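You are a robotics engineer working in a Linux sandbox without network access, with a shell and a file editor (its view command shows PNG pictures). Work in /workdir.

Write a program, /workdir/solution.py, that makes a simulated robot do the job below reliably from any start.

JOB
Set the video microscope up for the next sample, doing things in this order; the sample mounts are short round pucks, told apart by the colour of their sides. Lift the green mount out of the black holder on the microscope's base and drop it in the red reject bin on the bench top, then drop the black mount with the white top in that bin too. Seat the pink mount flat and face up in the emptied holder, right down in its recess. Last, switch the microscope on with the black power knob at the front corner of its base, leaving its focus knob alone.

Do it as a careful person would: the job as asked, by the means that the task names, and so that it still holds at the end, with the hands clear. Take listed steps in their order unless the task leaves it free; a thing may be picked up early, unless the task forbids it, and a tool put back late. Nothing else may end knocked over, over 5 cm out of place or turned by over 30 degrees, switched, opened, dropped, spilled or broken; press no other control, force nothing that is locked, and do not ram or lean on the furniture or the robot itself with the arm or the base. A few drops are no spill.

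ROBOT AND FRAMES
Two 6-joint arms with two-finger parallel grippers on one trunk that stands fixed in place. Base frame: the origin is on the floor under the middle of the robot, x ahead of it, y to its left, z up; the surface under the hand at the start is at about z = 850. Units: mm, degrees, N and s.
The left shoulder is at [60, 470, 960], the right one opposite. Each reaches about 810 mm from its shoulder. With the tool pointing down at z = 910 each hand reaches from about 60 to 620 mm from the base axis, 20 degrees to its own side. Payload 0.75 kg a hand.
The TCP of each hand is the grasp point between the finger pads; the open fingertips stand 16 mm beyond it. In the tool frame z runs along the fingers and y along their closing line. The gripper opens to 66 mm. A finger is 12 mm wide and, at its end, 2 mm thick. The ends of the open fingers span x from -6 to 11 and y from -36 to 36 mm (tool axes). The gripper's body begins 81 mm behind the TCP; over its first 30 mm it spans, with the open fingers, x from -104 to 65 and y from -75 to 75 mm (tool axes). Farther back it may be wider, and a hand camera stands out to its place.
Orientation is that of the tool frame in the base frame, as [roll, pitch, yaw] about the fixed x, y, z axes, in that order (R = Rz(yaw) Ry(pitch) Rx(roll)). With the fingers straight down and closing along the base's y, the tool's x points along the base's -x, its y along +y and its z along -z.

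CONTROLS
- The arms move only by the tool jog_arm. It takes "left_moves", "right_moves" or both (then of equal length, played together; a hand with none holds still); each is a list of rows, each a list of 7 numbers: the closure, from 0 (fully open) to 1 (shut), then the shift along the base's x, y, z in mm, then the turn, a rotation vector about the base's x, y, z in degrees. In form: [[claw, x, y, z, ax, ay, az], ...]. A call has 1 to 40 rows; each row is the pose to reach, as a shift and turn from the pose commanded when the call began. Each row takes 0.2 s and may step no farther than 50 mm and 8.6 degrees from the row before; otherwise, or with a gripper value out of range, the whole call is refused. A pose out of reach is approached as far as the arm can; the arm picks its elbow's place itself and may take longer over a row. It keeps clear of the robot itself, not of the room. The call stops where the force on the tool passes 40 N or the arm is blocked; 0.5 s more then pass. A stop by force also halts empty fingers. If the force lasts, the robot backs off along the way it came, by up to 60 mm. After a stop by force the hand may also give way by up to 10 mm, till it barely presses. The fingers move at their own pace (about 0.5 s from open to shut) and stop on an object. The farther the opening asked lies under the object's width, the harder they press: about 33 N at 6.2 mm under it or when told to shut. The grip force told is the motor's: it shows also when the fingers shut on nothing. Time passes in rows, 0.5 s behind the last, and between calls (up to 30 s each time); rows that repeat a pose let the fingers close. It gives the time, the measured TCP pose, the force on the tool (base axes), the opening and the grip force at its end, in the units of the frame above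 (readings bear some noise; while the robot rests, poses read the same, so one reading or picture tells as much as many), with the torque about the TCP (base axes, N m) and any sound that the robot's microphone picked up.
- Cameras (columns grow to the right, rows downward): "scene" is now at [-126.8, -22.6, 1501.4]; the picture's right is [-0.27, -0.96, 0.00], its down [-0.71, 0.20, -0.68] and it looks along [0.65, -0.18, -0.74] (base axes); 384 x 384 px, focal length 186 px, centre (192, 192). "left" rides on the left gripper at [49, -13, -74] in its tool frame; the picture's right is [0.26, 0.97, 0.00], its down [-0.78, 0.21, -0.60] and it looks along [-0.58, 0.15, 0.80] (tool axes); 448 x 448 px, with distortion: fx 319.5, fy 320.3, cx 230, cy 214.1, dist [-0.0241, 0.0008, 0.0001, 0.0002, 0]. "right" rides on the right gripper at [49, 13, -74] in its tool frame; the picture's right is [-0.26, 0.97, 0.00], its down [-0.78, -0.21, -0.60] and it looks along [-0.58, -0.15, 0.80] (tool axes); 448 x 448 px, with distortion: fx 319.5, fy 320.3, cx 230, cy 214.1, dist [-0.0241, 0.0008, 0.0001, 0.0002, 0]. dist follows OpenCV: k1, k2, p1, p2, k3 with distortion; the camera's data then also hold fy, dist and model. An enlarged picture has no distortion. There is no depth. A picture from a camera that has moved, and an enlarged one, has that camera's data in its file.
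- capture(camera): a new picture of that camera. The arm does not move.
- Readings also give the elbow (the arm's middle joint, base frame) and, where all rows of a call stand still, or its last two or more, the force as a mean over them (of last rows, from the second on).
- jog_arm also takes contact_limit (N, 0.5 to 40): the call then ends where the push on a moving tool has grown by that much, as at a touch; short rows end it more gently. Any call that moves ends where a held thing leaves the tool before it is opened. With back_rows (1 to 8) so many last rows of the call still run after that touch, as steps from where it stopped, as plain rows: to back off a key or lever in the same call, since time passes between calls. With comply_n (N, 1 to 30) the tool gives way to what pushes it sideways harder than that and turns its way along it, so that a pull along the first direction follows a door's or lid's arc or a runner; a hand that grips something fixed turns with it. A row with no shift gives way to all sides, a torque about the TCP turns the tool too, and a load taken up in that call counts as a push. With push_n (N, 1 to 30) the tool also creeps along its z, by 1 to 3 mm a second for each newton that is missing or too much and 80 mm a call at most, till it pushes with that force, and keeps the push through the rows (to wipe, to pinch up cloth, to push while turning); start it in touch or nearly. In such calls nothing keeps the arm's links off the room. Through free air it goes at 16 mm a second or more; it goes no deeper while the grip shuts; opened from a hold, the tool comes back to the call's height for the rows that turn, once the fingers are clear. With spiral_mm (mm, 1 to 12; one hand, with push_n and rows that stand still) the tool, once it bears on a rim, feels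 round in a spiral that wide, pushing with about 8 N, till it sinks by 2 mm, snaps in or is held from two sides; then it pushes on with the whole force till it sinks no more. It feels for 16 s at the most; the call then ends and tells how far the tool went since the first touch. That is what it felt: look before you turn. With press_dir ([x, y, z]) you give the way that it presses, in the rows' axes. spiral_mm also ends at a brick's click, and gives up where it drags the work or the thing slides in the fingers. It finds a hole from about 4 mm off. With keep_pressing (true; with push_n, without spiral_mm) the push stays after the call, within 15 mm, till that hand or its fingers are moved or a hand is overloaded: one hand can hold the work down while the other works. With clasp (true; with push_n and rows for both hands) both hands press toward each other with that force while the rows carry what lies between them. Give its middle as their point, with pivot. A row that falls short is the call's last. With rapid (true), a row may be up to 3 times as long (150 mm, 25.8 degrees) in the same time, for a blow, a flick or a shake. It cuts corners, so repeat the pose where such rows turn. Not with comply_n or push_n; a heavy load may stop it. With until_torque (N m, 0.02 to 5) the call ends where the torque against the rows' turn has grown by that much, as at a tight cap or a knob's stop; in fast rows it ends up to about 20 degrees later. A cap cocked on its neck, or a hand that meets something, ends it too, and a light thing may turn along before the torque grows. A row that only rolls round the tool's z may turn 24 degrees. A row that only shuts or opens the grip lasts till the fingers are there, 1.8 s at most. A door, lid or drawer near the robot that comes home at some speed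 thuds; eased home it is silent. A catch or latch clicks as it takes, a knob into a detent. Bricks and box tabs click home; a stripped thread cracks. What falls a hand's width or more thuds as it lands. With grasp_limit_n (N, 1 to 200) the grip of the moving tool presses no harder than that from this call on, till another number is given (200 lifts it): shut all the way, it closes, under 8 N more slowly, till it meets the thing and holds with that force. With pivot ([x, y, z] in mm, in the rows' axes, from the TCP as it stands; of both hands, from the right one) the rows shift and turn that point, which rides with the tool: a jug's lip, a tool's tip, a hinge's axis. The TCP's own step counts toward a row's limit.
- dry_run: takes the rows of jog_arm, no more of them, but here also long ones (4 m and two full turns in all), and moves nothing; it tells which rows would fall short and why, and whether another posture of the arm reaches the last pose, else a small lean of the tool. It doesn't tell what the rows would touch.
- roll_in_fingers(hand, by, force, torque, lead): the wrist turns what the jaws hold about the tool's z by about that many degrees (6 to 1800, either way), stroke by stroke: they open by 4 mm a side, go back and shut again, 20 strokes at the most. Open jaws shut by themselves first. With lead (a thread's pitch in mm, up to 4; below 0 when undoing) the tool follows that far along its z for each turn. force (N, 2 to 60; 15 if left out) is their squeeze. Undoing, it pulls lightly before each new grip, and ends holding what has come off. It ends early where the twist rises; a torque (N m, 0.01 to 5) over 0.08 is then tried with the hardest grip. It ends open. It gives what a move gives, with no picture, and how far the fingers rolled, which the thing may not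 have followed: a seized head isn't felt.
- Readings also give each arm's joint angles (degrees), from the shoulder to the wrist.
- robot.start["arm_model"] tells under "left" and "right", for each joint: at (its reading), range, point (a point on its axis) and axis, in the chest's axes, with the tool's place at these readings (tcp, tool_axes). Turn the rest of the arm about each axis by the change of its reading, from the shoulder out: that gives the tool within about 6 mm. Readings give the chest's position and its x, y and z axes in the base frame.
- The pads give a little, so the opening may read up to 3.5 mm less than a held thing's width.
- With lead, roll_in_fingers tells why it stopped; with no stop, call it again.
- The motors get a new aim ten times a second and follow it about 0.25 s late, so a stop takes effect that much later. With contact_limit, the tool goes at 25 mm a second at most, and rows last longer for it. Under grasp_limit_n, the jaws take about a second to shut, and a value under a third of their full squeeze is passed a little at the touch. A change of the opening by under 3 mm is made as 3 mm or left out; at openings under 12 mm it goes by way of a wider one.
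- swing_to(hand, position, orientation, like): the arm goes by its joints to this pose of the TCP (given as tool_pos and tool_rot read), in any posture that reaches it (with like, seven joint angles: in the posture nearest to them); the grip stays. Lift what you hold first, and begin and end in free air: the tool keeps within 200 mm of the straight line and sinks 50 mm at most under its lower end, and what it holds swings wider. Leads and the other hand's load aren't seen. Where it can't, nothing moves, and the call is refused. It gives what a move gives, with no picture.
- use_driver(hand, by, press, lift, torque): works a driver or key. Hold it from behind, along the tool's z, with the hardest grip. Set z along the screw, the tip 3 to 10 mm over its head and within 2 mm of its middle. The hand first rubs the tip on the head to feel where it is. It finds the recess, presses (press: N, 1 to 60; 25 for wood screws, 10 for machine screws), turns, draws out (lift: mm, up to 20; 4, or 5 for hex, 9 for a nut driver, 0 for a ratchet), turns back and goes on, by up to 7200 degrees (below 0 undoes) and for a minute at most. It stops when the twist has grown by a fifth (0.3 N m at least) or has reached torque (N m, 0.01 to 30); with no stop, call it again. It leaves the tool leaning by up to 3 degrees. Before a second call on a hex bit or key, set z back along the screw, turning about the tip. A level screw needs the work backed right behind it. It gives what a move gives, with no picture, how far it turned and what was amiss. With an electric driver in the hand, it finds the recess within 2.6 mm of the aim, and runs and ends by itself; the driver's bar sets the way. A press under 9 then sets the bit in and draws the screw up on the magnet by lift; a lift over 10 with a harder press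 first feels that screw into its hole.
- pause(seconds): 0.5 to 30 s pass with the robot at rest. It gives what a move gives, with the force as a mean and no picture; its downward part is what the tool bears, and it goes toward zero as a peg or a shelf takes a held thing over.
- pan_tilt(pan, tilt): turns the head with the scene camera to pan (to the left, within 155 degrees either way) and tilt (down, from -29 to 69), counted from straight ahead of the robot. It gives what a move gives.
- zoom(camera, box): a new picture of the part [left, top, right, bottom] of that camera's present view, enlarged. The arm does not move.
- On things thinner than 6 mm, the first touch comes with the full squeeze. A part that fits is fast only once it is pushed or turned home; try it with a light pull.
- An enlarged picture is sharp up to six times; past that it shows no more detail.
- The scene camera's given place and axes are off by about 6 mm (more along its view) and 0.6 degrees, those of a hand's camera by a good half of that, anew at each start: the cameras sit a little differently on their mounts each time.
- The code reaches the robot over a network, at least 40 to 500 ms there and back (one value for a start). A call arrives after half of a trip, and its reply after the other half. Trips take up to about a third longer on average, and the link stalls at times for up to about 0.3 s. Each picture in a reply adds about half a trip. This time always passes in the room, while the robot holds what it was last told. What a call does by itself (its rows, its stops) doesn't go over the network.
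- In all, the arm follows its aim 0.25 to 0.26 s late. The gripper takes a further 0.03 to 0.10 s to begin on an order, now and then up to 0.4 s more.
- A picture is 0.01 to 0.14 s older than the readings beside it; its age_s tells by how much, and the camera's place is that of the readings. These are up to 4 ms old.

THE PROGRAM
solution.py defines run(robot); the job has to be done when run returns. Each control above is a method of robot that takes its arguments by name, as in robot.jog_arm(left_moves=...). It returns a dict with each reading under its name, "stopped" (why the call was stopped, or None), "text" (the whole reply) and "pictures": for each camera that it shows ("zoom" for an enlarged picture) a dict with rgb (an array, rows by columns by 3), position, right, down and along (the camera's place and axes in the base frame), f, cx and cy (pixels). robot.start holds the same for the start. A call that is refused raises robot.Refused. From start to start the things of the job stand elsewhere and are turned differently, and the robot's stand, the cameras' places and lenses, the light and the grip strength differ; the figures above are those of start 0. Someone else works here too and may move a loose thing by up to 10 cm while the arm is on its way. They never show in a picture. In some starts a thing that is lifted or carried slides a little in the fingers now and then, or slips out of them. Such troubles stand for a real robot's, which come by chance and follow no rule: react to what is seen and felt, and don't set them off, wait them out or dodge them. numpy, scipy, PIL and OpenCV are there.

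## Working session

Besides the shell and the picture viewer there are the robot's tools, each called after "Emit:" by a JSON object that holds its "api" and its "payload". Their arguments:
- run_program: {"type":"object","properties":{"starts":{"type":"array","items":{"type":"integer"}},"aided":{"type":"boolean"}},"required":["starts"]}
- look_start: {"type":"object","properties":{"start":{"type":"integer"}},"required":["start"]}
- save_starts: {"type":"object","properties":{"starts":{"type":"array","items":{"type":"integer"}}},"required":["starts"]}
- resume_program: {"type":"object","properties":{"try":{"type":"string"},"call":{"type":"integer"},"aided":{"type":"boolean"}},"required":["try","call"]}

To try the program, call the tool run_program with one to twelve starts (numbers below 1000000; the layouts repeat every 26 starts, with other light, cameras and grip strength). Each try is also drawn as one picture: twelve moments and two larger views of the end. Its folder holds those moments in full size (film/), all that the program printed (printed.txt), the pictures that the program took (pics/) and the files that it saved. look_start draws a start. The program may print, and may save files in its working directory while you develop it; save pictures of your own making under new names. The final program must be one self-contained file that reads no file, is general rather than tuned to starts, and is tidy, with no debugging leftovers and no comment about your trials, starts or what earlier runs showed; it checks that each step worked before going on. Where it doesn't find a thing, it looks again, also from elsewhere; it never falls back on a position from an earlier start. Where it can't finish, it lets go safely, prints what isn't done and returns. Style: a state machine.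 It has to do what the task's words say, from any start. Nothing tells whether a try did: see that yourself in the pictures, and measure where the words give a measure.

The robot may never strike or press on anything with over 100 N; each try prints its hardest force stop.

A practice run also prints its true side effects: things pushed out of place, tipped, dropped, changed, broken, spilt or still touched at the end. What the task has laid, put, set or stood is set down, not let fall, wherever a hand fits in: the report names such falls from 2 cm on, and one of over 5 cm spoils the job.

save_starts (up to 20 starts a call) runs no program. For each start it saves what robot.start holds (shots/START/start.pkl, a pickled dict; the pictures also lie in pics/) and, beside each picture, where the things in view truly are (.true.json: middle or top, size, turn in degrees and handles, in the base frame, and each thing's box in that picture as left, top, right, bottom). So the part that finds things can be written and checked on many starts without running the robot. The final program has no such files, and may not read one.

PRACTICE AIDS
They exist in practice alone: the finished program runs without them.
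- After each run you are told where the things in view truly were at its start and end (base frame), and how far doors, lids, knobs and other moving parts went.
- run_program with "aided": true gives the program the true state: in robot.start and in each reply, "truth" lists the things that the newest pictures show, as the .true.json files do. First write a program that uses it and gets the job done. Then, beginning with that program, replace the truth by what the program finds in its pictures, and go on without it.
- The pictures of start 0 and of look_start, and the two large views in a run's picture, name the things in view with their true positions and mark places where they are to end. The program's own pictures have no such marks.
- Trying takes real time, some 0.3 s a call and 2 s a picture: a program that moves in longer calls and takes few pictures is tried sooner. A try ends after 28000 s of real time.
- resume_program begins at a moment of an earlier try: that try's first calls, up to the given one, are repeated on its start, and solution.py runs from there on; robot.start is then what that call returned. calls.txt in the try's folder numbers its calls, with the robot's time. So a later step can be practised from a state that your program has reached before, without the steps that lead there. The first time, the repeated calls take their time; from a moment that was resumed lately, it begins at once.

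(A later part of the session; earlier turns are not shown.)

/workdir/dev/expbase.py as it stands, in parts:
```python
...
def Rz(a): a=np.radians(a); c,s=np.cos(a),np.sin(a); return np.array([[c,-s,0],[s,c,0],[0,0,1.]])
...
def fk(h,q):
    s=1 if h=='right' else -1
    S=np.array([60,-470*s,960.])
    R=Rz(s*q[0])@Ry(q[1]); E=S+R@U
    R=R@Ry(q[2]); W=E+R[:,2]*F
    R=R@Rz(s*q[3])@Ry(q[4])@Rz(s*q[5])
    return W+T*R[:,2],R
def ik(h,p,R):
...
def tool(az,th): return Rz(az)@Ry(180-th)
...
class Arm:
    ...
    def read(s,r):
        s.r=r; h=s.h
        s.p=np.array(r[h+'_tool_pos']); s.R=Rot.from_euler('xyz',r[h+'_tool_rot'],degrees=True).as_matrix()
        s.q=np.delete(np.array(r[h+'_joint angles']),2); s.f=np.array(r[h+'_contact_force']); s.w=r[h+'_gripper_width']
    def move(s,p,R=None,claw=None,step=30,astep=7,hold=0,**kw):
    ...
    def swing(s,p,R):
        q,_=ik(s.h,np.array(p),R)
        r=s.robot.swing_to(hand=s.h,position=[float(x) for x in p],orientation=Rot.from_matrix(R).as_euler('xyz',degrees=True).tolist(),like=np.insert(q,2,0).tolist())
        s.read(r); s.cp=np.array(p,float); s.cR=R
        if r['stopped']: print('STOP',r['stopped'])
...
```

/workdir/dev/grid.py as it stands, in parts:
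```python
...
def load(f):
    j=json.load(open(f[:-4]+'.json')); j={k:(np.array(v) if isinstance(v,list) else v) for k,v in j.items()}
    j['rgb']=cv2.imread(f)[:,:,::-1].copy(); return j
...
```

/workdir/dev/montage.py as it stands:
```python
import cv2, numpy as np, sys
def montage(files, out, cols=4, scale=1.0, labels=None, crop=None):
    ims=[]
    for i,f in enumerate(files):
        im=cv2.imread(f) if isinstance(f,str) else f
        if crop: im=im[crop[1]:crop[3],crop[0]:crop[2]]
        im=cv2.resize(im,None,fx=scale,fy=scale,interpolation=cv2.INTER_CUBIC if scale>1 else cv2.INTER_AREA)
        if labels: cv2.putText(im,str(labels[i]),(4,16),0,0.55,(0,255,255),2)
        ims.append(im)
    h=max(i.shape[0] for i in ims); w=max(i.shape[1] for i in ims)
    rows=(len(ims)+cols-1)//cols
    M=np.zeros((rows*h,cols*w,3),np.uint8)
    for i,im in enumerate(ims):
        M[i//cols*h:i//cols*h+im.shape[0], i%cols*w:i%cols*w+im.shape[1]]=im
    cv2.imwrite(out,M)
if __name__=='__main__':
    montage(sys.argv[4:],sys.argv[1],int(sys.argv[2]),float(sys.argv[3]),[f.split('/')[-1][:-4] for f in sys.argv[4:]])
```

Emit:
{"api": "run_program", "payload": {"starts": [19], "aided": true}}

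```text
start 19: the program ran to its end; ended at 54 s after 40 calls; force stops 0; side effects: none; picture: runs/006_start19/film.png
truly, at the start (base frame, mm): rough mount middle [690.0, 180.0, 904.0], turned 0.0 degrees; rough mount middle [424.0, -4.0, 863.0], turned -49.0 degrees; polished mount middle [551.0, -64.0, 863.0], turned 96.0 degrees; video microscope stage top [690.0, 180.0, 891.0], turned -90.0 degrees; video microscope power switch middle [590.0, 250.0, 896.0], turned to 0.0 degrees (shut 0.0, open 90.0); housing dryer heat dial middle [570.0, -315.0, 951.0], turned to 0.0 degrees (shut 0.0, open 120.0); polisher speed dial middle [555.0, 505.0, 951.0], turned to 0.0 degrees (shut 0.0, open 120.0); housing dryer lid middle [690.0, -450.0, 991.0], turned to -0.0 degrees (shut 0.0, open 85.0)
truly, at the end (base frame, mm): rough mount middle [690.0, 180.0, 904.0], turned 0.0 degrees; rough mount middle [424.0, -4.0, 863.0], turned -49.0 degrees; polished mount middle [551.0, -64.0, 863.0], turned 96.0 degrees; video microscope stage top [690.0, 180.0, 891.0], turned -90.0 degrees; video microscope power switch middle [590.0, 250.0, 896.0], turned to 0.0 degrees (shut 0.0, open 90.0); video microscope focus dial middle [690.0, 60.0, 896.0], turned to 0.0 degrees (shut 0.0, open 120.0); video microscope capture button middle [590.0, 10.0, 892.0], slid to -0.0 (shut 0.0, open 5.0); polished mount middle [480.0, 350.0, 863.0], turned 0.0 degrees; polisher speed dial middle [555.0, 505.0, 951.0], turned to 0.0 degrees (shut 0.0, open 120.0); reject bin middle [580.0, -180.0, 900.0], turned 90.0 degrees; housing dryer heat dial middle [570.0, -315.0, 951.0], turned to 0.0 degrees (shut 0.0, open 120.0); micrograph bench left drawer middle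 [551.0, 540.0, 741.0], slid to 0.0 (shut 0.0, open 340.0); housing dryer lid middle [690.0, -450.0, 991.0], turned to -0.0 degrees (shut 0.0, open 85.0)
truly, parts that move: video microscope power switch turns from 0 (shut) to 90 (open) degrees: 0 at the start, 0 to 0 on the way, 0 at the end; housing dryer heat dial turns from 0 (shut) to 120 (open) degrees: 0 at the start, 0 to 0 on the way, 0 at the end; polisher speed dial turns from 0 (shut) to 120 (open) degrees: 0 at the start, 0 to 0 on the way, 0 at the end; housing dryer lid turns from 0 (shut) to 85 (open) degrees: -0 at the start, -0 to -0 on the way, -0 at the end; video microscope focus dial turns from 0 (shut) to 120 (open) degrees: 0 at the start, 0 to 0 on the way, 0 at the end; micrograph bench left drawer slides from 0 (shut) to 340 (open) mm: 0 at the start, 0 to 0 on the way, 0 at the end; video microscope capture button slides from 0 (shut) to 5 (open) mm: -0 at the start, -0 to -0 on the way, -0 at the end
1.1 0.8 0.7] dq [ 0.2  1.1 -0.1  0.4  1.  -0.4] f [-1.2  2.6 -0.5] q [ 40.  25.  94. -76.  36.  96.]
[0, -3, 0] 24.3 err [-2.4  1.9 -9.7] rot [1.  0.8 0.5] dq [ 0.2  0.7  0.4  0.2  0.8 -0.1] f [-7.1  7.3 -1.7] q [ 41.  25.  94. -76.  36.  96.]
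[0, -3, 0] 25.0 err [-1.6  1.9 -6.1] rot [0.7 0.5 0.6] dq [ 0.2  0.4  0.3  0.2  0.7 -0.1] f [-9.1 10.4 -0.4] q [ 41.  25.  93. -75.  36.  96.]
[3, 0, 0] 25.8 err [-3.2  0.4 -4.1] rot [0.7 0.4 0.5] dq [ 0.4  0.2  0.4  0.2  0.9 -0. ] f [-11.2   9.4   0.4] q [ 41.  25.  93. -75.  36.  95.]
[3, 0, 0] 26.6 err [-3.   0.9 -5.1] rot [0.8 0.4 0.6] dq [0.4 0.2 0.4 0.1 1.1 0.1] f [-11.2   8.7   0.1] q [ 41.  25.  92. -75.  36.  95.]
[3, 0, 0] 27.4 err [-3.6  0.8 -4.9] rot [0.8 0.4 0.7] dq [0.5 0.2 0.4 0.  1.2 0.1] f [-11.7   8.9   0.9] q [ 40.  26.  91. -75.  36.  94.]
[-3, 0, 0] 28.1 err [-0.3  1.  -5.4] rot [0.8 0.4 0.7] dq [ 0.2  0.7 -0.3  0.4  1.  -0.4] f [ 1.3 -0.4  3.2] q [ 40.  26.  91. -75.  36.  94.]
[-3, 0, 0] 28.9 err [ 0.4 -0.5 -8.2] rot [0.8 0.6 0.6] dq [ 0.2  1.1 -0.5  0.5  0.9 -0.3] f [ 6.7 -4.4  1.9] q [ 41.  26.  92. -75.  36.  95.]
[-3, 0, 0] 29.7 err [  0.4  -0.3 -12.1] rot [1.  0.9 0.5] dq [ 0.2  1.5 -0.5  0.5  0.7 -0.5] f [ 8.5 -5.5  0.2] q [ 41.  26.  92. -75.  36.  95.]
pause 32.2 err [  0.   -0.1 -12.4] rot [1.1 1.  0.5] dq [ 0.2  1.5 -0.4  0.5  0.8 -0.5] f [ 6.9 -4.9  0.2] q [ 41.  26.  92. -75.  36.  95.]
pause 34.8 err [ -0.1   0.1 -12.7] rot [1.1 1.  0.6] dq [ 0.2  1.4 -0.4  0.5  0.8 -0.5] f [ 5.4 -4.9 -0.5] q [ 41.  26.  92. -75.  36.  95.]
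pause 37.4 err [ -0.3   0.2 -12.8] rot [1.2 1.  0.6] dq [ 0.2  1.4 -0.3  0.5  0.8 -0.4] f [ 4.6 -3.3 -0.5] q [ 41.  26.  93. -75.  36.  95.]
pause 40.0 err [ -0.4   0.3 -12.8] rot [1.2 1.  0.6] dq [ 0.2  1.4 -0.3  0.4  0.8 -0.4] f [ 3.7 -1.8  0.6] q [ 41.  26.  93. -75.  36.  95.]
hold 42.7 err [ -1.6  -0.5 -21.6] rot [1.8 1.7 0.6] dq [ 0.5  2.3 -0.2  0.3  1.2 -0.1] f [ 11.7 -10.4  -3.7] q [ 39.  24.  96. -78.  35.  97.]
hold 45.5 err [ -1.8  -0.2 -21.3] rot [1.8 1.7 0.6] dq [ 0.4  2.2 -0.1  0.3  1.2 -0.1] f [ 9.9 -9.1 -4.5] q [ 39.  24.  96. -78.  35.  97.]
hold 48.3 err [ -1.8  -0.1 -20.9] rot [1.7 1.6 0.6] dq [ 0.4  2.1 -0.1  0.3  1.1 -0.1] f [ 8.6 -7.7 -4.2] q [ 39.  24.  96. -78.  35.  97.]
slow 52.9 err [-1.5  1.6 -4.4] rot [0.6 0.4 0.6] dq [ 0.2  0.3  0.2  0.2  0.8 -0.1] f [-10.2  10.5   0.8] q [ 41.  25.  93. -75.  36.  96.]
e 53.8 err [-4.7  1.8 -5.8] rot [0.6 0.6 0.9] dq [0.4 0.1 0.7 0.4 1.2 0.2] f [-12.1   7.5   2.4] q [ 38.  32.  86. -76.  34.  95.]
```

```bash
cd /workdir; head -19 runs/006_start19/printed.txt; python3 dev/montage.py dev/m.png 3 1.1 $(ls runs/006_start19/pics/*.png | grep -v /000_)
```

```text
a 3.4 err [-1.4  1.9 -1.1] rot [ 0.9  0.1 -0. ] dq [ 0.2 -0.1  0.4 -0.7  0.2 -0.1] f [-11.3   6.5 -10.5] q [ 27.   2.  74.   1. 104.  28.]
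b 4.7 err [-3.4  2.3 -1.7] rot [ 0.8  0.7 -0. ] dq [ 0.2 -0.1  0.5 -0.4  0.6 -0. ] f [-13.2   9.   -4.9] q [30. 18. 68. -0. 95. 29.]
c 7.2 err [-0.2  1.5  1. ] rot [-0.   0.2  0.9] dq [ 0.1  0.1 -0.4  0.9  1.1 -0.6] f [ 0.5 -0.8  5.5] q [ 44.  16.  97. -70.  41.  91.]
pause 8.9 err [0.3 1.  0.6] rot [0.3 0.  0.6] dq [ 0.1  0.2 -0.3  0.3  0.9 -0.4] f [ 0.1 -0.7  4.9] q [ 44.  16.  97. -70.  41.  91.]
pause 10.4 err [0.1 1.  0.2] rot [0.3 0.  0.6] dq [ 0.1  0.2 -0.3  0.3  0.9 -0.4] f [-1.5  0.   4.6] q [ 44.  16.  97. -70.  41.  91.]
pause 12.0 err [ 0.   0.9 -0.2] rot [0.4 0.1 0.5] dq [ 0.1  0.2 -0.2  0.3  0.9 -0.4] f [-1.1  0.5  3.4] q [ 44.  16.  97. -70.  41.  91.]
d 13.1 err [-3.3  1.3 -4.9] rot [0.8 0.5 0.5] dq [ 0.4  0.1  0.5  0.3  0.9 -0.2] f [-10.9   8.4   2.2] q [ 41.  24.  93. -75.  37.  96.]
pause 15.7 err [-2.3  0.6 -4.7] rot [0.7 0.4 0.5] dq [ 0.4  0.3  0.2  0.3  0.9 -0.2] f [-8.3  8.8  1.3] q [ 41.  25.  93. -75.  37.  96.]
[0, 0, 3] 16.5 err [-2.6  0.7 -8.2] rot [0.8 0.6 0.5] dq [ 0.4  0.6  0.3 -0.   0.8  0.2] f [-8.5  8.3 -0.8] q [ 41.  25.  93. -75.  37.  95.]
[0, 0, 3] 17.3 err [ -2.4   0.1 -10.3] rot [1.  0.8 0.3] dq [0.4 0.8 0.2 0.1 0.7 0. ] f [-7.4  8.1 -2.3] q [ 41.  25.  93. -74.  37.  94.]
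[0, 0, 3] 18.0 err [ -2.4   0.5 -13.2] rot [1.1 1.  0.5] dq [0.4 1.1 0.3 0.  0.8 0.2] f [-6.4  7.5 -3.5] q [ 41.  25.  92. -74.  37.  94.]
[0, 0, -3] 18.8 err [-2.2  0.3 -9.5] rot [1.  0.9 0.5] dq [ 0.4  0.8  0.   0.4  1.  -0.3] f [-2.2  1.9  0.5] q [ 41.  25.  92. -74.  37.  94.]
[0, 0, -3] 19.6 err [-1.5  0.2 -5.4] rot [0.8 0.5 0.6] dq [ 0.4  0.6 -0.2  0.5  1.1 -0.4] f [-1.8  1.6  2.6] q [ 41.  25.  92. -74.  37.  95.]
[0, 0, -3] 20.4 err [-0.8  0.1 -1.6] rot [0.5 0.1 0.8] dq [ 0.4  0.4 -0.4  0.5  1.2 -0.4] f [ 1.4 -1.7  4.3] q [ 41.  25.  92. -75.  37.  95.]
[0, 3, 0] 21.2 err [-0.8 -1.1 -3.5] rot [0.7 0.3 0.7] dq [ 0.5  0.7 -0.5  0.6  1.2 -0.5] f [ 3.7 -4.6  2.6] q [ 41.  25.  93. -75.  37.  96.]
[0, 3, 0] 21.9 err [-0.9 -1.2 -6.4] rot [0.9 0.5 0.8] dq [ 0.5  1.1 -0.6  0.7  1.2 -0.6] f [ 4.6 -6.3  1.7] q [ 41.  25.  93. -76.  36.  96.]
[0, 3, 0] 22.7 err [-0.7 -1.4 -9.6] rot [1.1 0.8 0.7] dq [ 0.5  1.4 -0.7  0.7  1.3 -0.6] f [ 6.4 -8.   1.9] q [ 40.  25.  94. -76.  36.  96.]
[0, -3, 0] 23.5 err [-0.7  1.6 -9.7] rot [1.1 0.8 0.7] dq [ 0.2  1.1 -0.1  0.4  1.  -0.4] f [-1.2  2.6 -0.5] q [ 40.  25.  94. -76.  36.  96.]
[0, -3, 0] 24.3 err [-2.4  1.9 -9.7] rot [1.  0.8 0.5] dq [ 0.2  0.7  0.4  0.2  0.8 -0.1] f [-7.1  7.3 -1.7] q [ 41.  25.  94. -76.  36.  96.]
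```

View /workdir/dev/m.png

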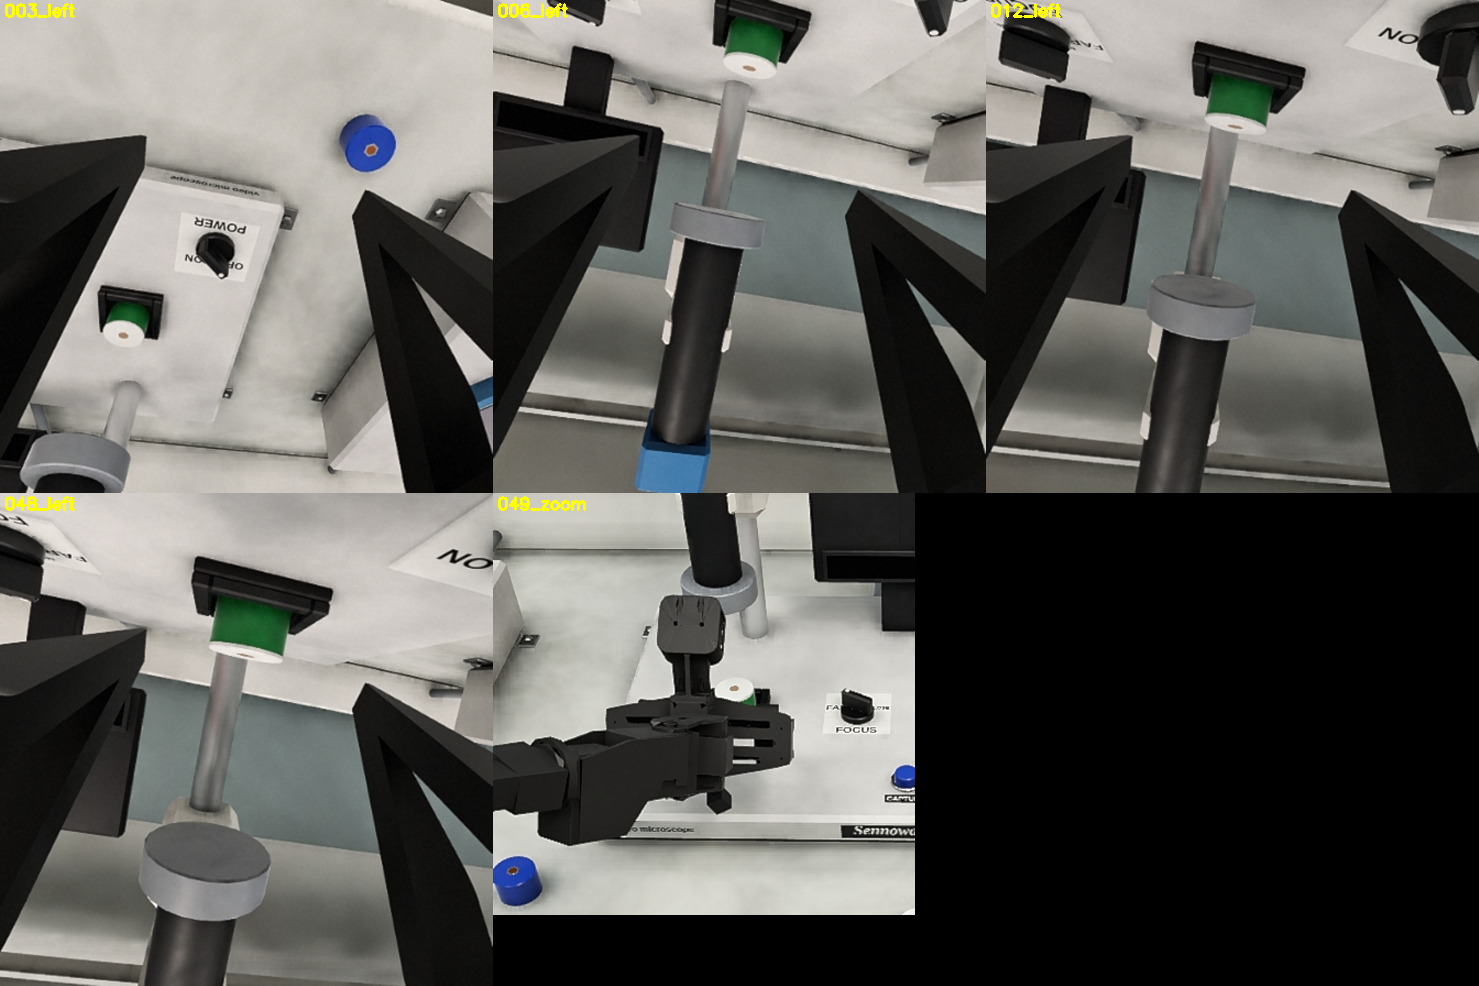

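```bash
cd /workdir; python3 -c "
import pickle, numpy as np
from scipy.spatial.transform import Rotation as Rot
np.set_printoptions(precision=2,suppress=True,linewidth=200)
for i in range(0,26,2):
    d=pickle.load(open(f'shots/{i}/start.pkl','rb'))
    for h in ('left','right'):
        p=d['pictures'][h]; R=Rot.from_euler('xyz',d[h+'_tool_rot'],degrees=True).as_matrix()
        print(i,h,R.T@(p['position']-d[h+'_tool_pos']),R.T@p['along'],R.T@p['right'],p['f'],p.get('fy'),p['cx'],p['cy'],p.get('dist'),p.get('model'),p['rgb'].shape, d['pictures']['scene']['position'] if h=='left' else d['pictures']['scene'].get('dist'))
"
python3 -c "
import sys; sys.path.insert(0,'dev')
from montage import *
montage([f'shots/{i}/pics/000_{h}.png' for i in range(1,11) for h in ('left','right')],'dev/m1.png',5,0.68,[f'{i}{h}' for i in range(1,11) for h in 'LR'])
"
```

```text
0 left [ 48.07 -12.39 -74.21] [-0.58  0.15  0.8 ] [0.26 0.97 0.  ] 319.5 320.3 230.0 214.1 [-0.02  0.    0.    0.    0.  ] radial (448, 448, 3) [-126.8  -22.6 1501.4]
0 right [ 48.59  12.95 -74.16] [-0.58 -0.15  0.8 ] [-0.26  0.97  0.  ] 319.5 320.3 230.0 214.1 [-0.02  0.    0.    0.    0.  ] radial (448, 448, 3) None
2 left [ 48.21 -11.86 -73.57] [-0.58  0.15  0.8 ] [0.26 0.97 0.  ] 319.5 320.3 230.0 214.1 [-0.02  0.    0.    0.    0.  ] radial (448, 448, 3) [-136.2   23.8 1490. ]
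2 right [ 48.21  13.19 -74.37] [-0.58 -0.15  0.8 ] [-0.26  0.97  0.  ] 319.5 320.3 230.0 214.1 [-0.02  0.    0.    0.    0.  ] radial (448, 448, 3) None
4 left [ 48.29 -12.08 -74.12] [-0.58  0.15  0.8 ] [0.26 0.97 0.  ] 319.5 320.3 230.0 214.1 [-0.02  0.    0.    0.    0.  ] radial (448, 448, 3) [-126.4  -13.1 1498.8]
4 right [ 48.27  13.07 -74.24] [-0.58 -0.15  0.8 ] [-0.26  0.97 -0.  ] 319.5 320.3 230.0 214.1 [-0.02  0.    0.    0.    0.  ] radial (448, 448, 3) None
6 left [ 49.52 -13.29 -73.75] [-0.58  0.15  0.8 ] [0.26 0.97 0.  ] 319.5 320.3 230.0 214.1 [-0.02  0.    0.    0.    0.  ] radial (448, 448, 3) [-122.6    8.1 1503.8]
6 right [ 49.39  12.88 -73.92] [-0.58 -0.15  0.8 ] [-0.25  0.97 -0.  ] 319.5 320.3 230.0 214.1 [-0.02  0.    0.    0.    0.  ] radial (448, 448, 3) None
8 left [ 47.64 -12.72 -74.07] [-0.58  0.15  0.8 ] [0.25 0.97 0.  ] 319.5 320.3 230.0 214.1 [-0.02  0.    0.    0.    0.  ] radial (448, 448, 3) [-114.2    8.7 1521.7]
8 right [ 48.16  12.81 -74.19] [-0.58 -0.15  0.8 ] [-0.26  0.97  0.  ] 319.5 320.3 230.0 214.1 [-0.02  0.    0.    0.    0.  ] radial (448, 448, 3) None
10 left [ 47.69 -12.57 -73.86] [-0.58  0.15  0.8 ] [ 0.26  0.97 -0.  ] 319.5 320.3 230.0 214.1 [-0.02  0.    0.    0.    0.  ] radial (448, 448, 3) [-118.9   13.2 1511.5]
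10 right [ 48.18  12.94 -74.39] [-0.58 -0.15  0.8 ] [-0.26  0.97  0.  ] 319.5 320.3 230.0 214.1 [-0.02  0.    0.    0.    0.  ] radial (448, 448, 3) None
12 left [ 47.72 -13.17 -73.98] [-0.58  0.15  0.8 ] [ 0.26  0.97 -0.  ] 319.5 320.3 230.0 214.1 [-0.02  0.    0.    0.    0.  ] radial (448, 448, 3) [-127.6   -8.5 1496.5]
12 right [ 48.52  12.82 -74.1 ] [-0.58 -0.15  0.8 ] [-0.26  0.97 -0.  ] 319.5 320.3 230.0 214.1 [-0.02  0.    0.    0.    0.  ] radial (448, 448, 3) None
14 left [ 45.14 -12.28 -70.58] [-0.58  0.15  0.8 ] [ 0.26  0.97 -0.  ] 319.5 320.3 230.0 214.1 [-0.02  0.    0.    0.    0.  ] radial (448, 448, 3) [-115.6  -16.1 1520.3]
14 right [ 48.47  12.81 -74.39] [-0.58 -0.15  0.8 ] [-0.26  0.97  0.  ] 319.5 320.3 230.0 214.1 [-0.02  0.    0.    0.    0.  ] radial (448, 448, 3) None
16 left [ 48.79 -12.11 -73.99] [-0.58  0.15  0.8 ] [ 0.26  0.97 -0.  ] 319.5 320.3 230.0 214.1 [-0.02  0.    0.    0.    0.  ] radial (448, 448, 3) [-134.6  -21.9 1491. ]
16 right [ 48.47  12.87 -74.34] [-0.58 -0.15  0.8 ] [-0.26  0.97 -0.  ] 319.5 320.3 230.0 214.1 [-0.02  0.    0.    0.    0.  ] radial (448, 448, 3) None
18 left [ 49.47 -13.19 -73.69] [-0.58  0.15  0.8 ] [0.25 0.97 0.  ] 319.5 320.3 230.0 214.1 [-0.02  0.    0.    0.    0.  ] radial (448, 448, 3) [-126.7  -22.3 1501.4]
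18 right [ 48.89  12.68 -74.34] [-0.58 -0.15  0.8 ] [-0.26  0.97 -0.  ] 319.5 320.3 230.0 214.1 [-0.02  0.    0.    0.    0.  ] radial (448, 448, 3) None
20 left [ 49.12 -13.85 -74.18] [-0.58  0.15  0.8 ] [ 0.25  0.97 -0.  ] 319.5 320.3 230.0 214.1 [-0.02  0.    0.    0.    0.  ] radial (448, 448, 3) [-130.8  -13.  1493.1]
20 right [ 48.84  12.49 -74.38] [-0.58 -0.15  0.8 ] [-0.26  0.97 -0.  ] 319.5 320.3 230.0 214.1 [-0.02  0.    0.    0.    0.  ] radial (448, 448, 3) None
22 left [ 48.99 -12.21 -74.09] [-0.58  0.15  0.8 ] [0.26 0.97 0.  ] 319.5 320.3 230.0 214.1 [-0.02  0.    0.    0.    0.  ] radial (448, 448, 3) [-128.3  -17.8 1497.6]
22 right [ 48.69  12.98 -74.54] [-0.58 -0.15  0.8 ] [-0.26  0.97  0.  ] 319.5 320.3 230.0 214.1 [-0.02  0.    0.    0.    0.  ] radial (448, 448, 3) None
24 left [ 49.13 -13.03 -74.  ] [-0.58  0.15  0.8 ] [ 0.26  0.97 -0.  ] 319.5 320.3 230.0 214.1 [-0.02  0.    0.    0.    0.  ] radial (448, 448, 3) [-128.    -1.5 1495.4]
24 right [ 48.77  12.7  -74.31] [-0.58 -0.15  0.8 ] [-0.26  0.97  0.  ] 319.5 320.3 230.0 214.1 [-0.02  0.    0.    0.    0.  ] radial (448, 448, 3) None
```

View /workdir/dev/m1.png

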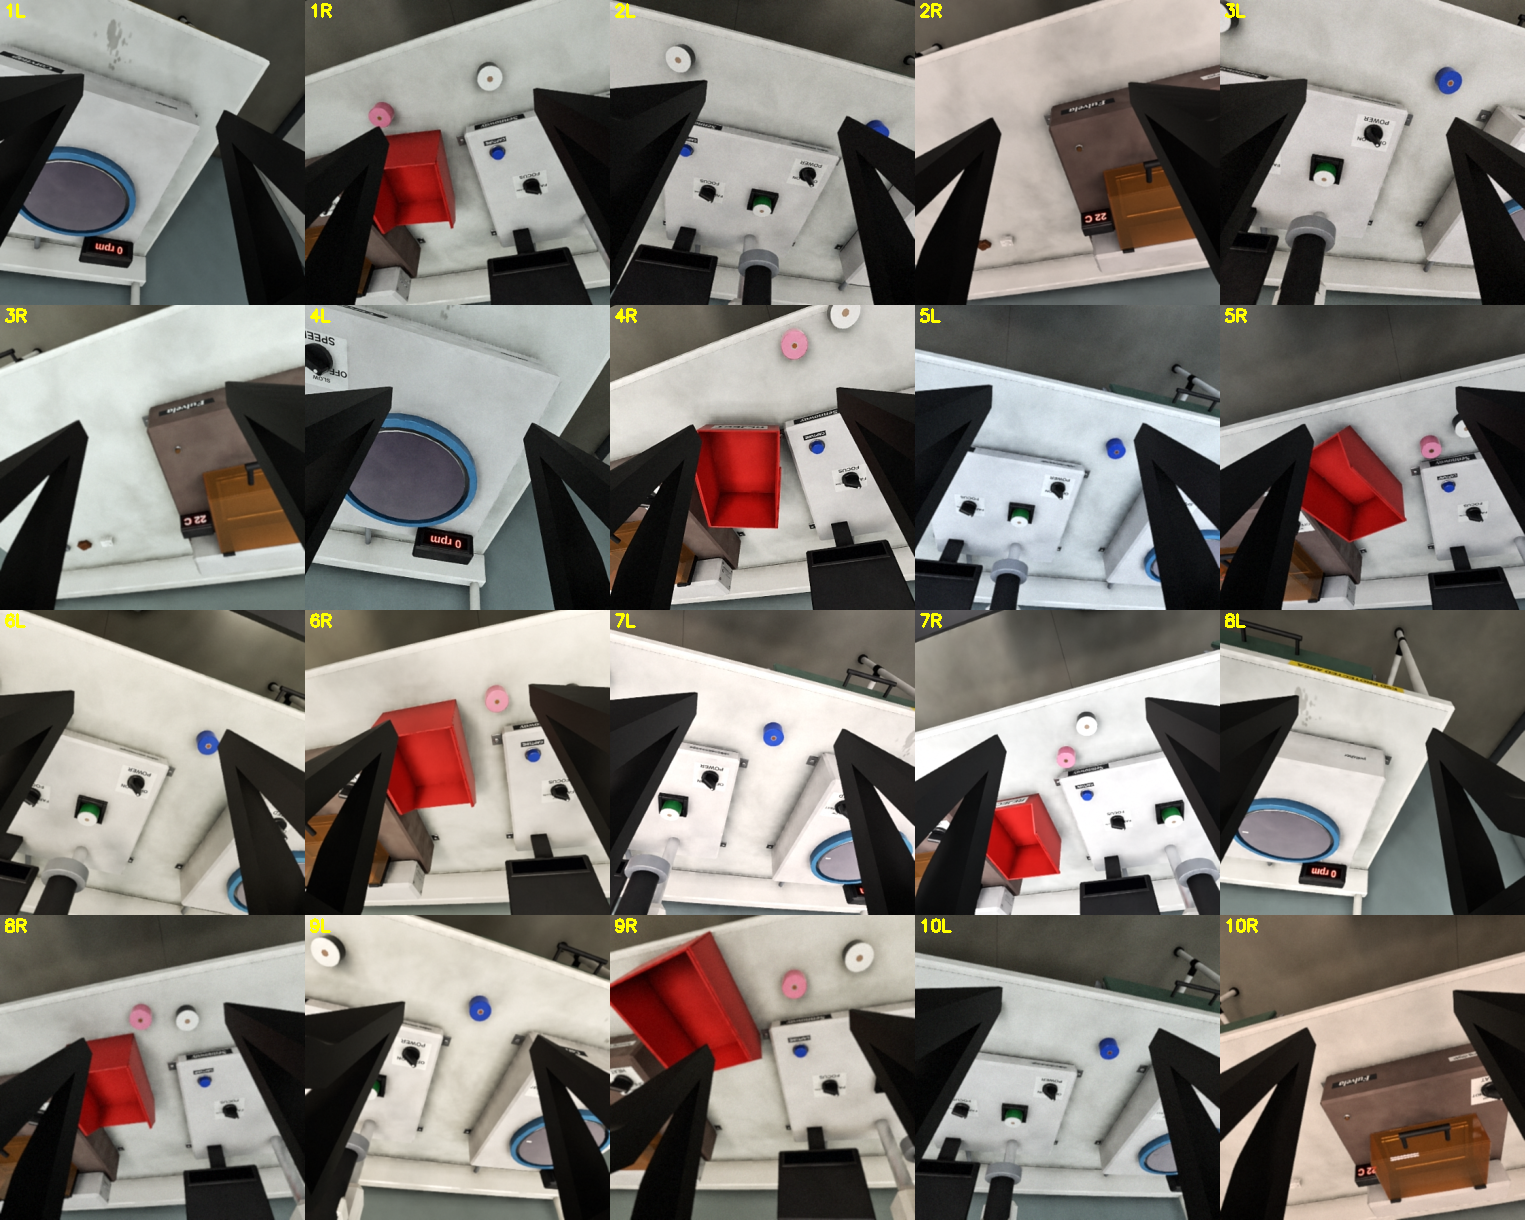

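```bash
cd /workdir; cat dev/expbase.py > solution.py; cat >> solution.py <<'E'
def run(robot):
    T={t['name']:t for t in robot.start['truth']}
    H=np.array(T['video microscope stage']['top'])
    log=[]; pics=[]
    rng=np.random.default_rng(int(H[0]+H[1]))
    arms={h:Arm(robot,h) for h in ('left','right')}
    for h,s in (('left',1),('right',-1)):
        arms[h].swing([290,s*560,1180],tool(s*20,0))
    p=robot.start['pictures']['scene']
    for X,hh in ((H+[0,-60,80],48),(H+[-30,-40,0],32),(H+[-100,-340,0],36),(H+[-100,-600,50],48),(H+[-100,400,50],48)):
        d=X-p['position']; u=p['cx']+p['f']*(d@p['right'])/(d@p['along']); v=p['cy']+p['f']*(d@p['down'])/(d@p['along'])
        try: pics.append(dict(h='scene',pic=robot.zoom(camera='scene',box=[u-hh,v-hh,u+hh,v+hh])['pictures']['zoom']))
        except robot.Refused as e: print(e)
    for h,s in (('left',1),('right',-1)):
        a=arms[h]
        def mv(P,R,cap=False):
            q,d=ik(h,np.array(P,float),R)
            if q is None or d>592: return False
            a.move(P,R,hold=1)
            log.append(dict(h=h,cp=a.cp,cR=a.cR,p=a.p,R=a.R,q=a.q,f=a.f,m=a.r[h+'_torque'],t=a.r['t']))
            if cap: pics.append(dict(h=h,p=a.p,R=a.R,q=a.q,f=a.f,m=a.r[h+'_torque'],w=a.w,pic=robot.capture(camera=h)['pictures'][h]))
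            return True
        rad=np.degrees(np.arctan2(H[1]-470*s,H[0]-60))
        if np.hypot(H[1]-470*s,H[0]-60)>790: continue
        mv([H[0]-260,H[1]+s*200,1150],tool(rad,0))
        for dz,back,az,th in ((230,240,rad,0),(150,230,0,0),(150,230,rad,10),(120,220,rad+s*20,25),(130,220,rad+s*28,45),(100,200,rad+s*28,55),(90,130,rad+s*28,60),(65,100,rad+s*28,60),(90,130,rad+s*40,60),(90,130,rad+s*20,60),(120,200,rad+s*28,50)):
            P=H+[0,0,dz]-back*Rz(az)[:,0]
            mv(P,tool(az,th),True)
        P0=a.cp.copy(); R0=a.cR.copy(); P=P0.copy()
        for i in range(24):
            P=P0+np.clip(P-P0+rng.normal(size=3)*(12 if i%3 else 4),-25,25)
            mv(P,Rot.from_rotvec(rng.normal(size=3)*1.5,degrees=True).as_matrix()@R0,i%4==3)
        mv([H[0]-260,H[1]+s*200,1150],tool(rad,0))
        a.swing([290,s*560,1180],tool(s*20,0))
    pickle.dump(dict(H=H,log=log,pics=pics,truth=robot.start['truth']),open('data.pkl','wb'))
E
```

```text
(no output)
```

Emit:
{"api": "run_program", "payload": {"starts": [0,13,6], "aided": true}}

```text
start 0: the program ran to its end; ended at 109 s after 111 calls; force stops 0; side effects: none; picture: runs/007_start0/film.png
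truly, at the start (base frame, mm): rough mount middle [590.0, -20.0, 904.0], turned 0.0 degrees; micrograph bench reject bin top [409.0, -351.0, 853.0], turned 175.0 degrees; rough mount middle [310.0, -61.0, 863.0], turned 145.0 degrees; polished mount middle [361.0, -188.0, 863.0], turned -54.0 degrees; video microscope stage top [590.0, -20.0, 891.0], turned -90.0 degrees; video microscope power switch middle [490.0, 50.0, 896.0], turned to 0.0 degrees (shut 0.0, open 90.0); polisher speed dial middle [455.0, 305.0, 951.0], turned to 0.0 degrees (shut 0.0, open 120.0); reject bin middle [410.0, -341.0, 900.0], turned 175.0 degrees; video microscope capture button middle [490.0, -190.0, 892.0], slid to -0.0 (shut 0.0, open 5.0); polisher wheel middle [620.0, 430.0, 949.0], turned to 0.0 degrees (shut 0.0, open 360.0); video microscope focus dial middle [590.0, -140.0, 896.0], turned to 0.0 degrees (shut 0.0, open 120.0); housing dryer heat dial middle [470.0, -515.0, 951.0], turned to 0.0 degrees (shut 0.0, open 120.0); polished mount middle [380.0, 150.0, 863.0], turned 0.0 degrees
truly, at the end (base frame, mm): rough mount middle [590.0, -20.0, 904.0], turned 0.0 degrees; micrograph bench reject bin top [409.0, -351.0, 853.0], turned 175.0 degrees; rough mount middle [310.0, -61.0, 863.0], turned 145.0 degrees; polished mount middle [361.0, -188.0, 863.0], turned -54.0 degrees; video microscope stage top [590.0, -20.0, 891.0], turned -90.0 degrees; video microscope power switch middle [490.0, 50.0, 896.0], turned to 0.0 degrees (shut 0.0, open 90.0); housing dryer heat dial middle [470.0, -515.0, 951.0], turned to 0.0 degrees (shut 0.0, open 120.0); housing dryer lid middle [590.0, -650.0, 991.0], turned to -0.0 degrees (shut 0.0, open 85.0); reject bin middle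 [410.0, -341.0, 900.0], turned 175.0 degrees; polisher speed dial middle [455.0, 305.0, 951.0], turned to 0.0 degrees (shut 0.0, open 120.0); polisher wheel middle [620.0, 430.0, 949.0], turned to 0.0 degrees (shut 0.0, open 360.0)
truly, parts that move: video microscope power switch turns from 0 (shut) to 90 (open) degrees: 0 at the start, 0 to 0 on the way, 0 at the end; polisher speed dial turns from 0 (shut) to 120 (open) degrees: 0 at the start, 0 to 0 on the way, 0 at the end; video microscope capture button slides from 0 (shut) to 5 (open) mm: -0 at the start, -0 to -0 on the way, -0 at the end; polisher wheel turns from 0 (shut) to 360 (open) degrees: 0 at the start, 0 to 0 on the way, 0 at the end; video microscope focus dial turns from 0 (shut) to 120 (open) degrees: 0 at the start, 0 to 0 on the way, 0 at the end; housing dryer heat dial turns from 0 (shut) to 120 (open) degrees: 0 at the start, 0 to 0 on the way, 0 at the end; housing dryer lid turns from 0 (shut) to 85 (open) degrees: -0 at the start, -0 to -0 on the way, -0 at the end; micrograph bench left drawer slides from 0 (shut) to 340 (open) mm: 0 at the start, 0 to 0 on the way, 0 at the end

start 13: the program ran to its end; ended at 104 s after 111 calls; force stops 0; side effects: none; picture: runs/007_start13/film.png
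truly, at the start (base frame, mm): rough mount middle [590.0, 30.0, 904.0], turned 0.0 degrees; rough mount middle [338.0, -97.0, 863.0], turned -159.0 degrees; polished mount middle [324.0, -171.0, 863.0], turned -180.0 degrees; video microscope stage top [590.0, 30.0, 891.0], turned -90.0 degrees; video microscope power switch middle [490.0, 100.0, 896.0], turned to 0.0 degrees (shut 0.0, open 90.0); polished mount middle [380.0, 200.0, 863.0], turned 0.0 degrees; video microscope capture button middle [490.0, -140.0, 892.0], slid to -0.0 (shut 0.0, open 5.0); polisher speed dial middle [455.0, 355.0, 951.0], turned to 0.0 degrees (shut 0.0, open 120.0); reject bin middle [498.0, -297.0, 900.0], turned -69.0 degrees; video microscope focus dial middle [590.0, -90.0, 896.0], turned to 0.0 degrees (shut 0.0, open 120.0); housing dryer heat dial middle [470.0, -465.0, 951.0], turned to 0.0 degrees (shut 0.0, open 120.0)
truly, at the end (base frame, mm): rough mount middle [590.0, 30.0, 904.0], turned 0.0 degrees; rough mount middle [338.0, -97.0, 863.0], turned -159.0 degrees; polished mount middle [324.0, -171.0, 863.0], turned -180.0 degrees; video microscope stage top [590.0, 30.0, 891.0], turned -90.0 degrees; video microscope power switch middle [490.0, 100.0, 896.0], turned to 0.0 degrees (shut 0.0, open 90.0); housing dryer heat dial middle [470.0, -465.0, 951.0], turned to 0.0 degrees (shut 0.0, open 120.0); polisher speed dial middle [455.0, 355.0, 951.0], turned to 0.0 degrees (shut 0.0, open 120.0); housing dryer lid middle [590.0, -600.0, 991.0], turned to -0.0 degrees (shut 0.0, open 85.0); polisher wheel middle [620.0, 480.0, 949.0], turned to 0.0 degrees (shut 0.0, open 360.0)
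truly, parts that move: video microscope power switch turns from 0 (shut) to 90 (open) degrees: 0 at the start, 0 to 0 on the way, 0 at the end; video microscope capture button slides from 0 (shut) to 5 (open) mm: -0 at the start, -0 to -0 on the way, -0 at the end; polisher speed dial turns from 0 (shut) to 120 (open) degrees: 0 at the start, 0 to 0 on the way, 0 at the end; video microscope focus dial turns from 0 (shut) to 120 (open) degrees: 0 at the start, 0 to 0 on the way, 0 at the end; housing dryer heat dial turns from 0 (shut) to 120 (open) degrees: 0 at the start, 0 to 0 on the way, 0 at the end; polisher wheel turns from 0 (shut) to 360 (open) degrees: 0 at the start, 0 to 0 on the way, 0 at the end; housing dryer lid turns from 0 (shut) to 85 (open) degrees: -0 at the start, -0 to -0 on the way, -0 at the end; micrograph bench left drawer slides from 0 (shut) to 340 (open) mm: 0 at the start, 0 to 0 on the way, 0 at the end

start 6: the program ran to its end; ended at 52 s after 62 calls; force stops 0; side effects: none; picture: runs/007_start6/film.png
truly, at the start (base frame, mm): rough mount middle [590.0, 180.0, 904.0], turned 0.0 degrees; micrograph bench reject bin top [470.0, -180.0, 853.0], turned 90.0 degrees; rough mount middle [403.0, 80.0, 863.0], turned 93.0 degrees; polished mount middle [383.0, -42.0, 863.0], turned -176.0 degrees; video microscope stage top [590.0, 180.0, 891.0], turned -90.0 degrees; video microscope power switch middle [490.0, 250.0, 896.0], turned to 0.0 degrees (shut 0.0, open 90.0); polished mount middle [380.0, 350.0, 863.0], turned 0.0 degrees; video microscope capture button middle [490.0, 10.0, 892.0], slid to -0.0 (shut 0.0, open 5.0); reject bin middle [480.0, -180.0, 900.0], turned 90.0 degrees; housing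 dryer heat dial middle [470.0, -315.0, 951.0], turned to 0.0 degrees (shut 0.0, open 120.0); polisher speed dial middle [455.0, 505.0, 951.0], turned to 0.0 degrees (shut 0.0, open 120.0); video microscope focus dial middle [590.0, 60.0, 896.0], turned to 0.0 degrees (shut 0.0, open 120.0)
truly, at the end (base frame, mm): rough mount middle [590.0, 180.0, 904.0], turned 0.0 degrees; micrograph bench reject bin top [470.0, -180.0, 853.0], turned 90.0 degrees; rough mount middle [403.0, 80.0, 863.0], turned 93.0 degrees; polished mount middle [383.0, -42.0, 863.0], turned -176.0 degrees; video microscope stage top [590.0, 180.0, 891.0], turned -90.0 degrees; video microscope power switch middle [490.0, 250.0, 896.0], turned to 0.0 degrees (shut 0.0, open 90.0); polisher speed dial middle [455.0, 505.0, 951.0], turned to 0.0 degrees (shut 0.0, open 120.0); housing dryer lid middle [590.0, -450.0, 991.0], turned to -0.0 degrees (shut 0.0, open 85.0); housing dryer heat dial middle [470.0, -315.0, 951.0], turned to 0.0 degrees (shut 0.0, open 120.0); polished mount middle [380.0, 350.0, 863.0], turned 0.0 degrees; polisher wheel middle [620.0, 630.0, 949.0], turned to 0.0 degrees (shut 0.0, open 360.0)
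truly, parts that move: video microscope power switch turns from 0 (shut) to 90 (open) degrees: 0 at the start, 0 to 0 on the way, 0 at the end; video microscope capture button slides from 0 (shut) to 5 (open) mm: -0 at the start, -0 to -0 on the way, -0 at the end; housing dryer heat dial turns from 0 (shut) to 120 (open) degrees: 0 at the start, 0 to 0 on the way, 0 at the end; polisher speed dial turns from 0 (shut) to 120 (open) degrees: 0 at the start, 0 to 0 on the way, 0 at the end; video microscope focus dial turns from 0 (shut) to 120 (open) degrees: 0 at the start, 0 to 0 on the way, 0 at the end; polisher wheel turns from 0 (shut) to 360 (open) degrees: 0 at the start, 0 to 0 on the way, 0 at the end; housing dryer lid turns from 0 (shut) to 85 (open) degrees: -0 at the start, -0 to -0 on the way, -0 at the end; micrograph bench left drawer slides from 0 (shut) to 340 (open) mm: 0 at the start, 0 to 0 on the way, 0 at the end
```

```bash
cd /workdir; ls runs/007_start0; python3 -c "import matplotlib; print(matplotlib.__version__)"; cat > dev/fric.py <<'E'
import pickle,sys
exec(open('/workdir/dev/expbase.py').read())
import matplotlib; matplotlib.use('Agg'); import matplotlib.pyplot as plt
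def jac(h,q):
    p0,R0=fk(h,q); J=np.zeros((6,6))
    for j in range(6):
        d=np.zeros(6); d[j]=.01; p,R=fk(h,q+d)
        J[:3,j]=(p-p0)/np.radians(.01)/1000; J[3:,j]=Rot.from_matrix(R@R0.T).as_rotvec()/np.radians(.01)
    return J
fig,ax=plt.subplots(3,6,figsize=(20,10))
for s in (0,13,6):
    D=pickle.load(open(f'/workdir/runs/007_start{s}/data.pkl','rb'))
    for h in ('left','right'):
        L=[l for l in D['log'] if l['h']==h]
        if not L: continue
        qc=np.array([ik(h,l['cp'],l['cR'])[0] for l in L]); q=np.array([ik(h,l['p'],l['R'])[0] for l in L]); qm=np.array([l['q'] for l in L])
        tau=np.array([jac(h,l['q']).T@np.r_[l['f'],l['m']] for l in L])
        e=qc-qm; dq=np.diff(qm,axis=0)
        for j in range(6):
            ax[0,j].plot(np.arcsinh(dq[:,j]*3),e[1:,j],'.',label=f'{s}{h}'); ax[1,j].plot(e[:,j],tau[:,j],'.')
            ax[2,j].plot(np.arcsinh(dq[:,j]*3),tau[1:,j],'.')
ax[0,0].legend()
for a in ax.ravel(): a.grid()
plt.tight_layout(); plt.savefig('/workdir/dev/m.png',dpi=75)
E
python3 dev/fric.py
```

```text
calls.txt
data.pkl
film
film.png
pics
printed.txt
solution.pyTraceback (most recent call last):
  File "<string>", line 1, in <module>
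    import matplotlib; print(matplotlib.__version__)
    ^^^^^^^^^^^^^^^^^
ModuleNotFoundError: No module named 'matplotlib'
Traceback (most recent call last):
  File "/workdir/dev/fric.py", line 3, in <module>
    import matplotlib; matplotlib.use('Agg'); import matplotlib.pyplot as plt
    ^^^^^^^^^^^^^^^^^
ModuleNotFoundError: No module named 'matplotlib'
```

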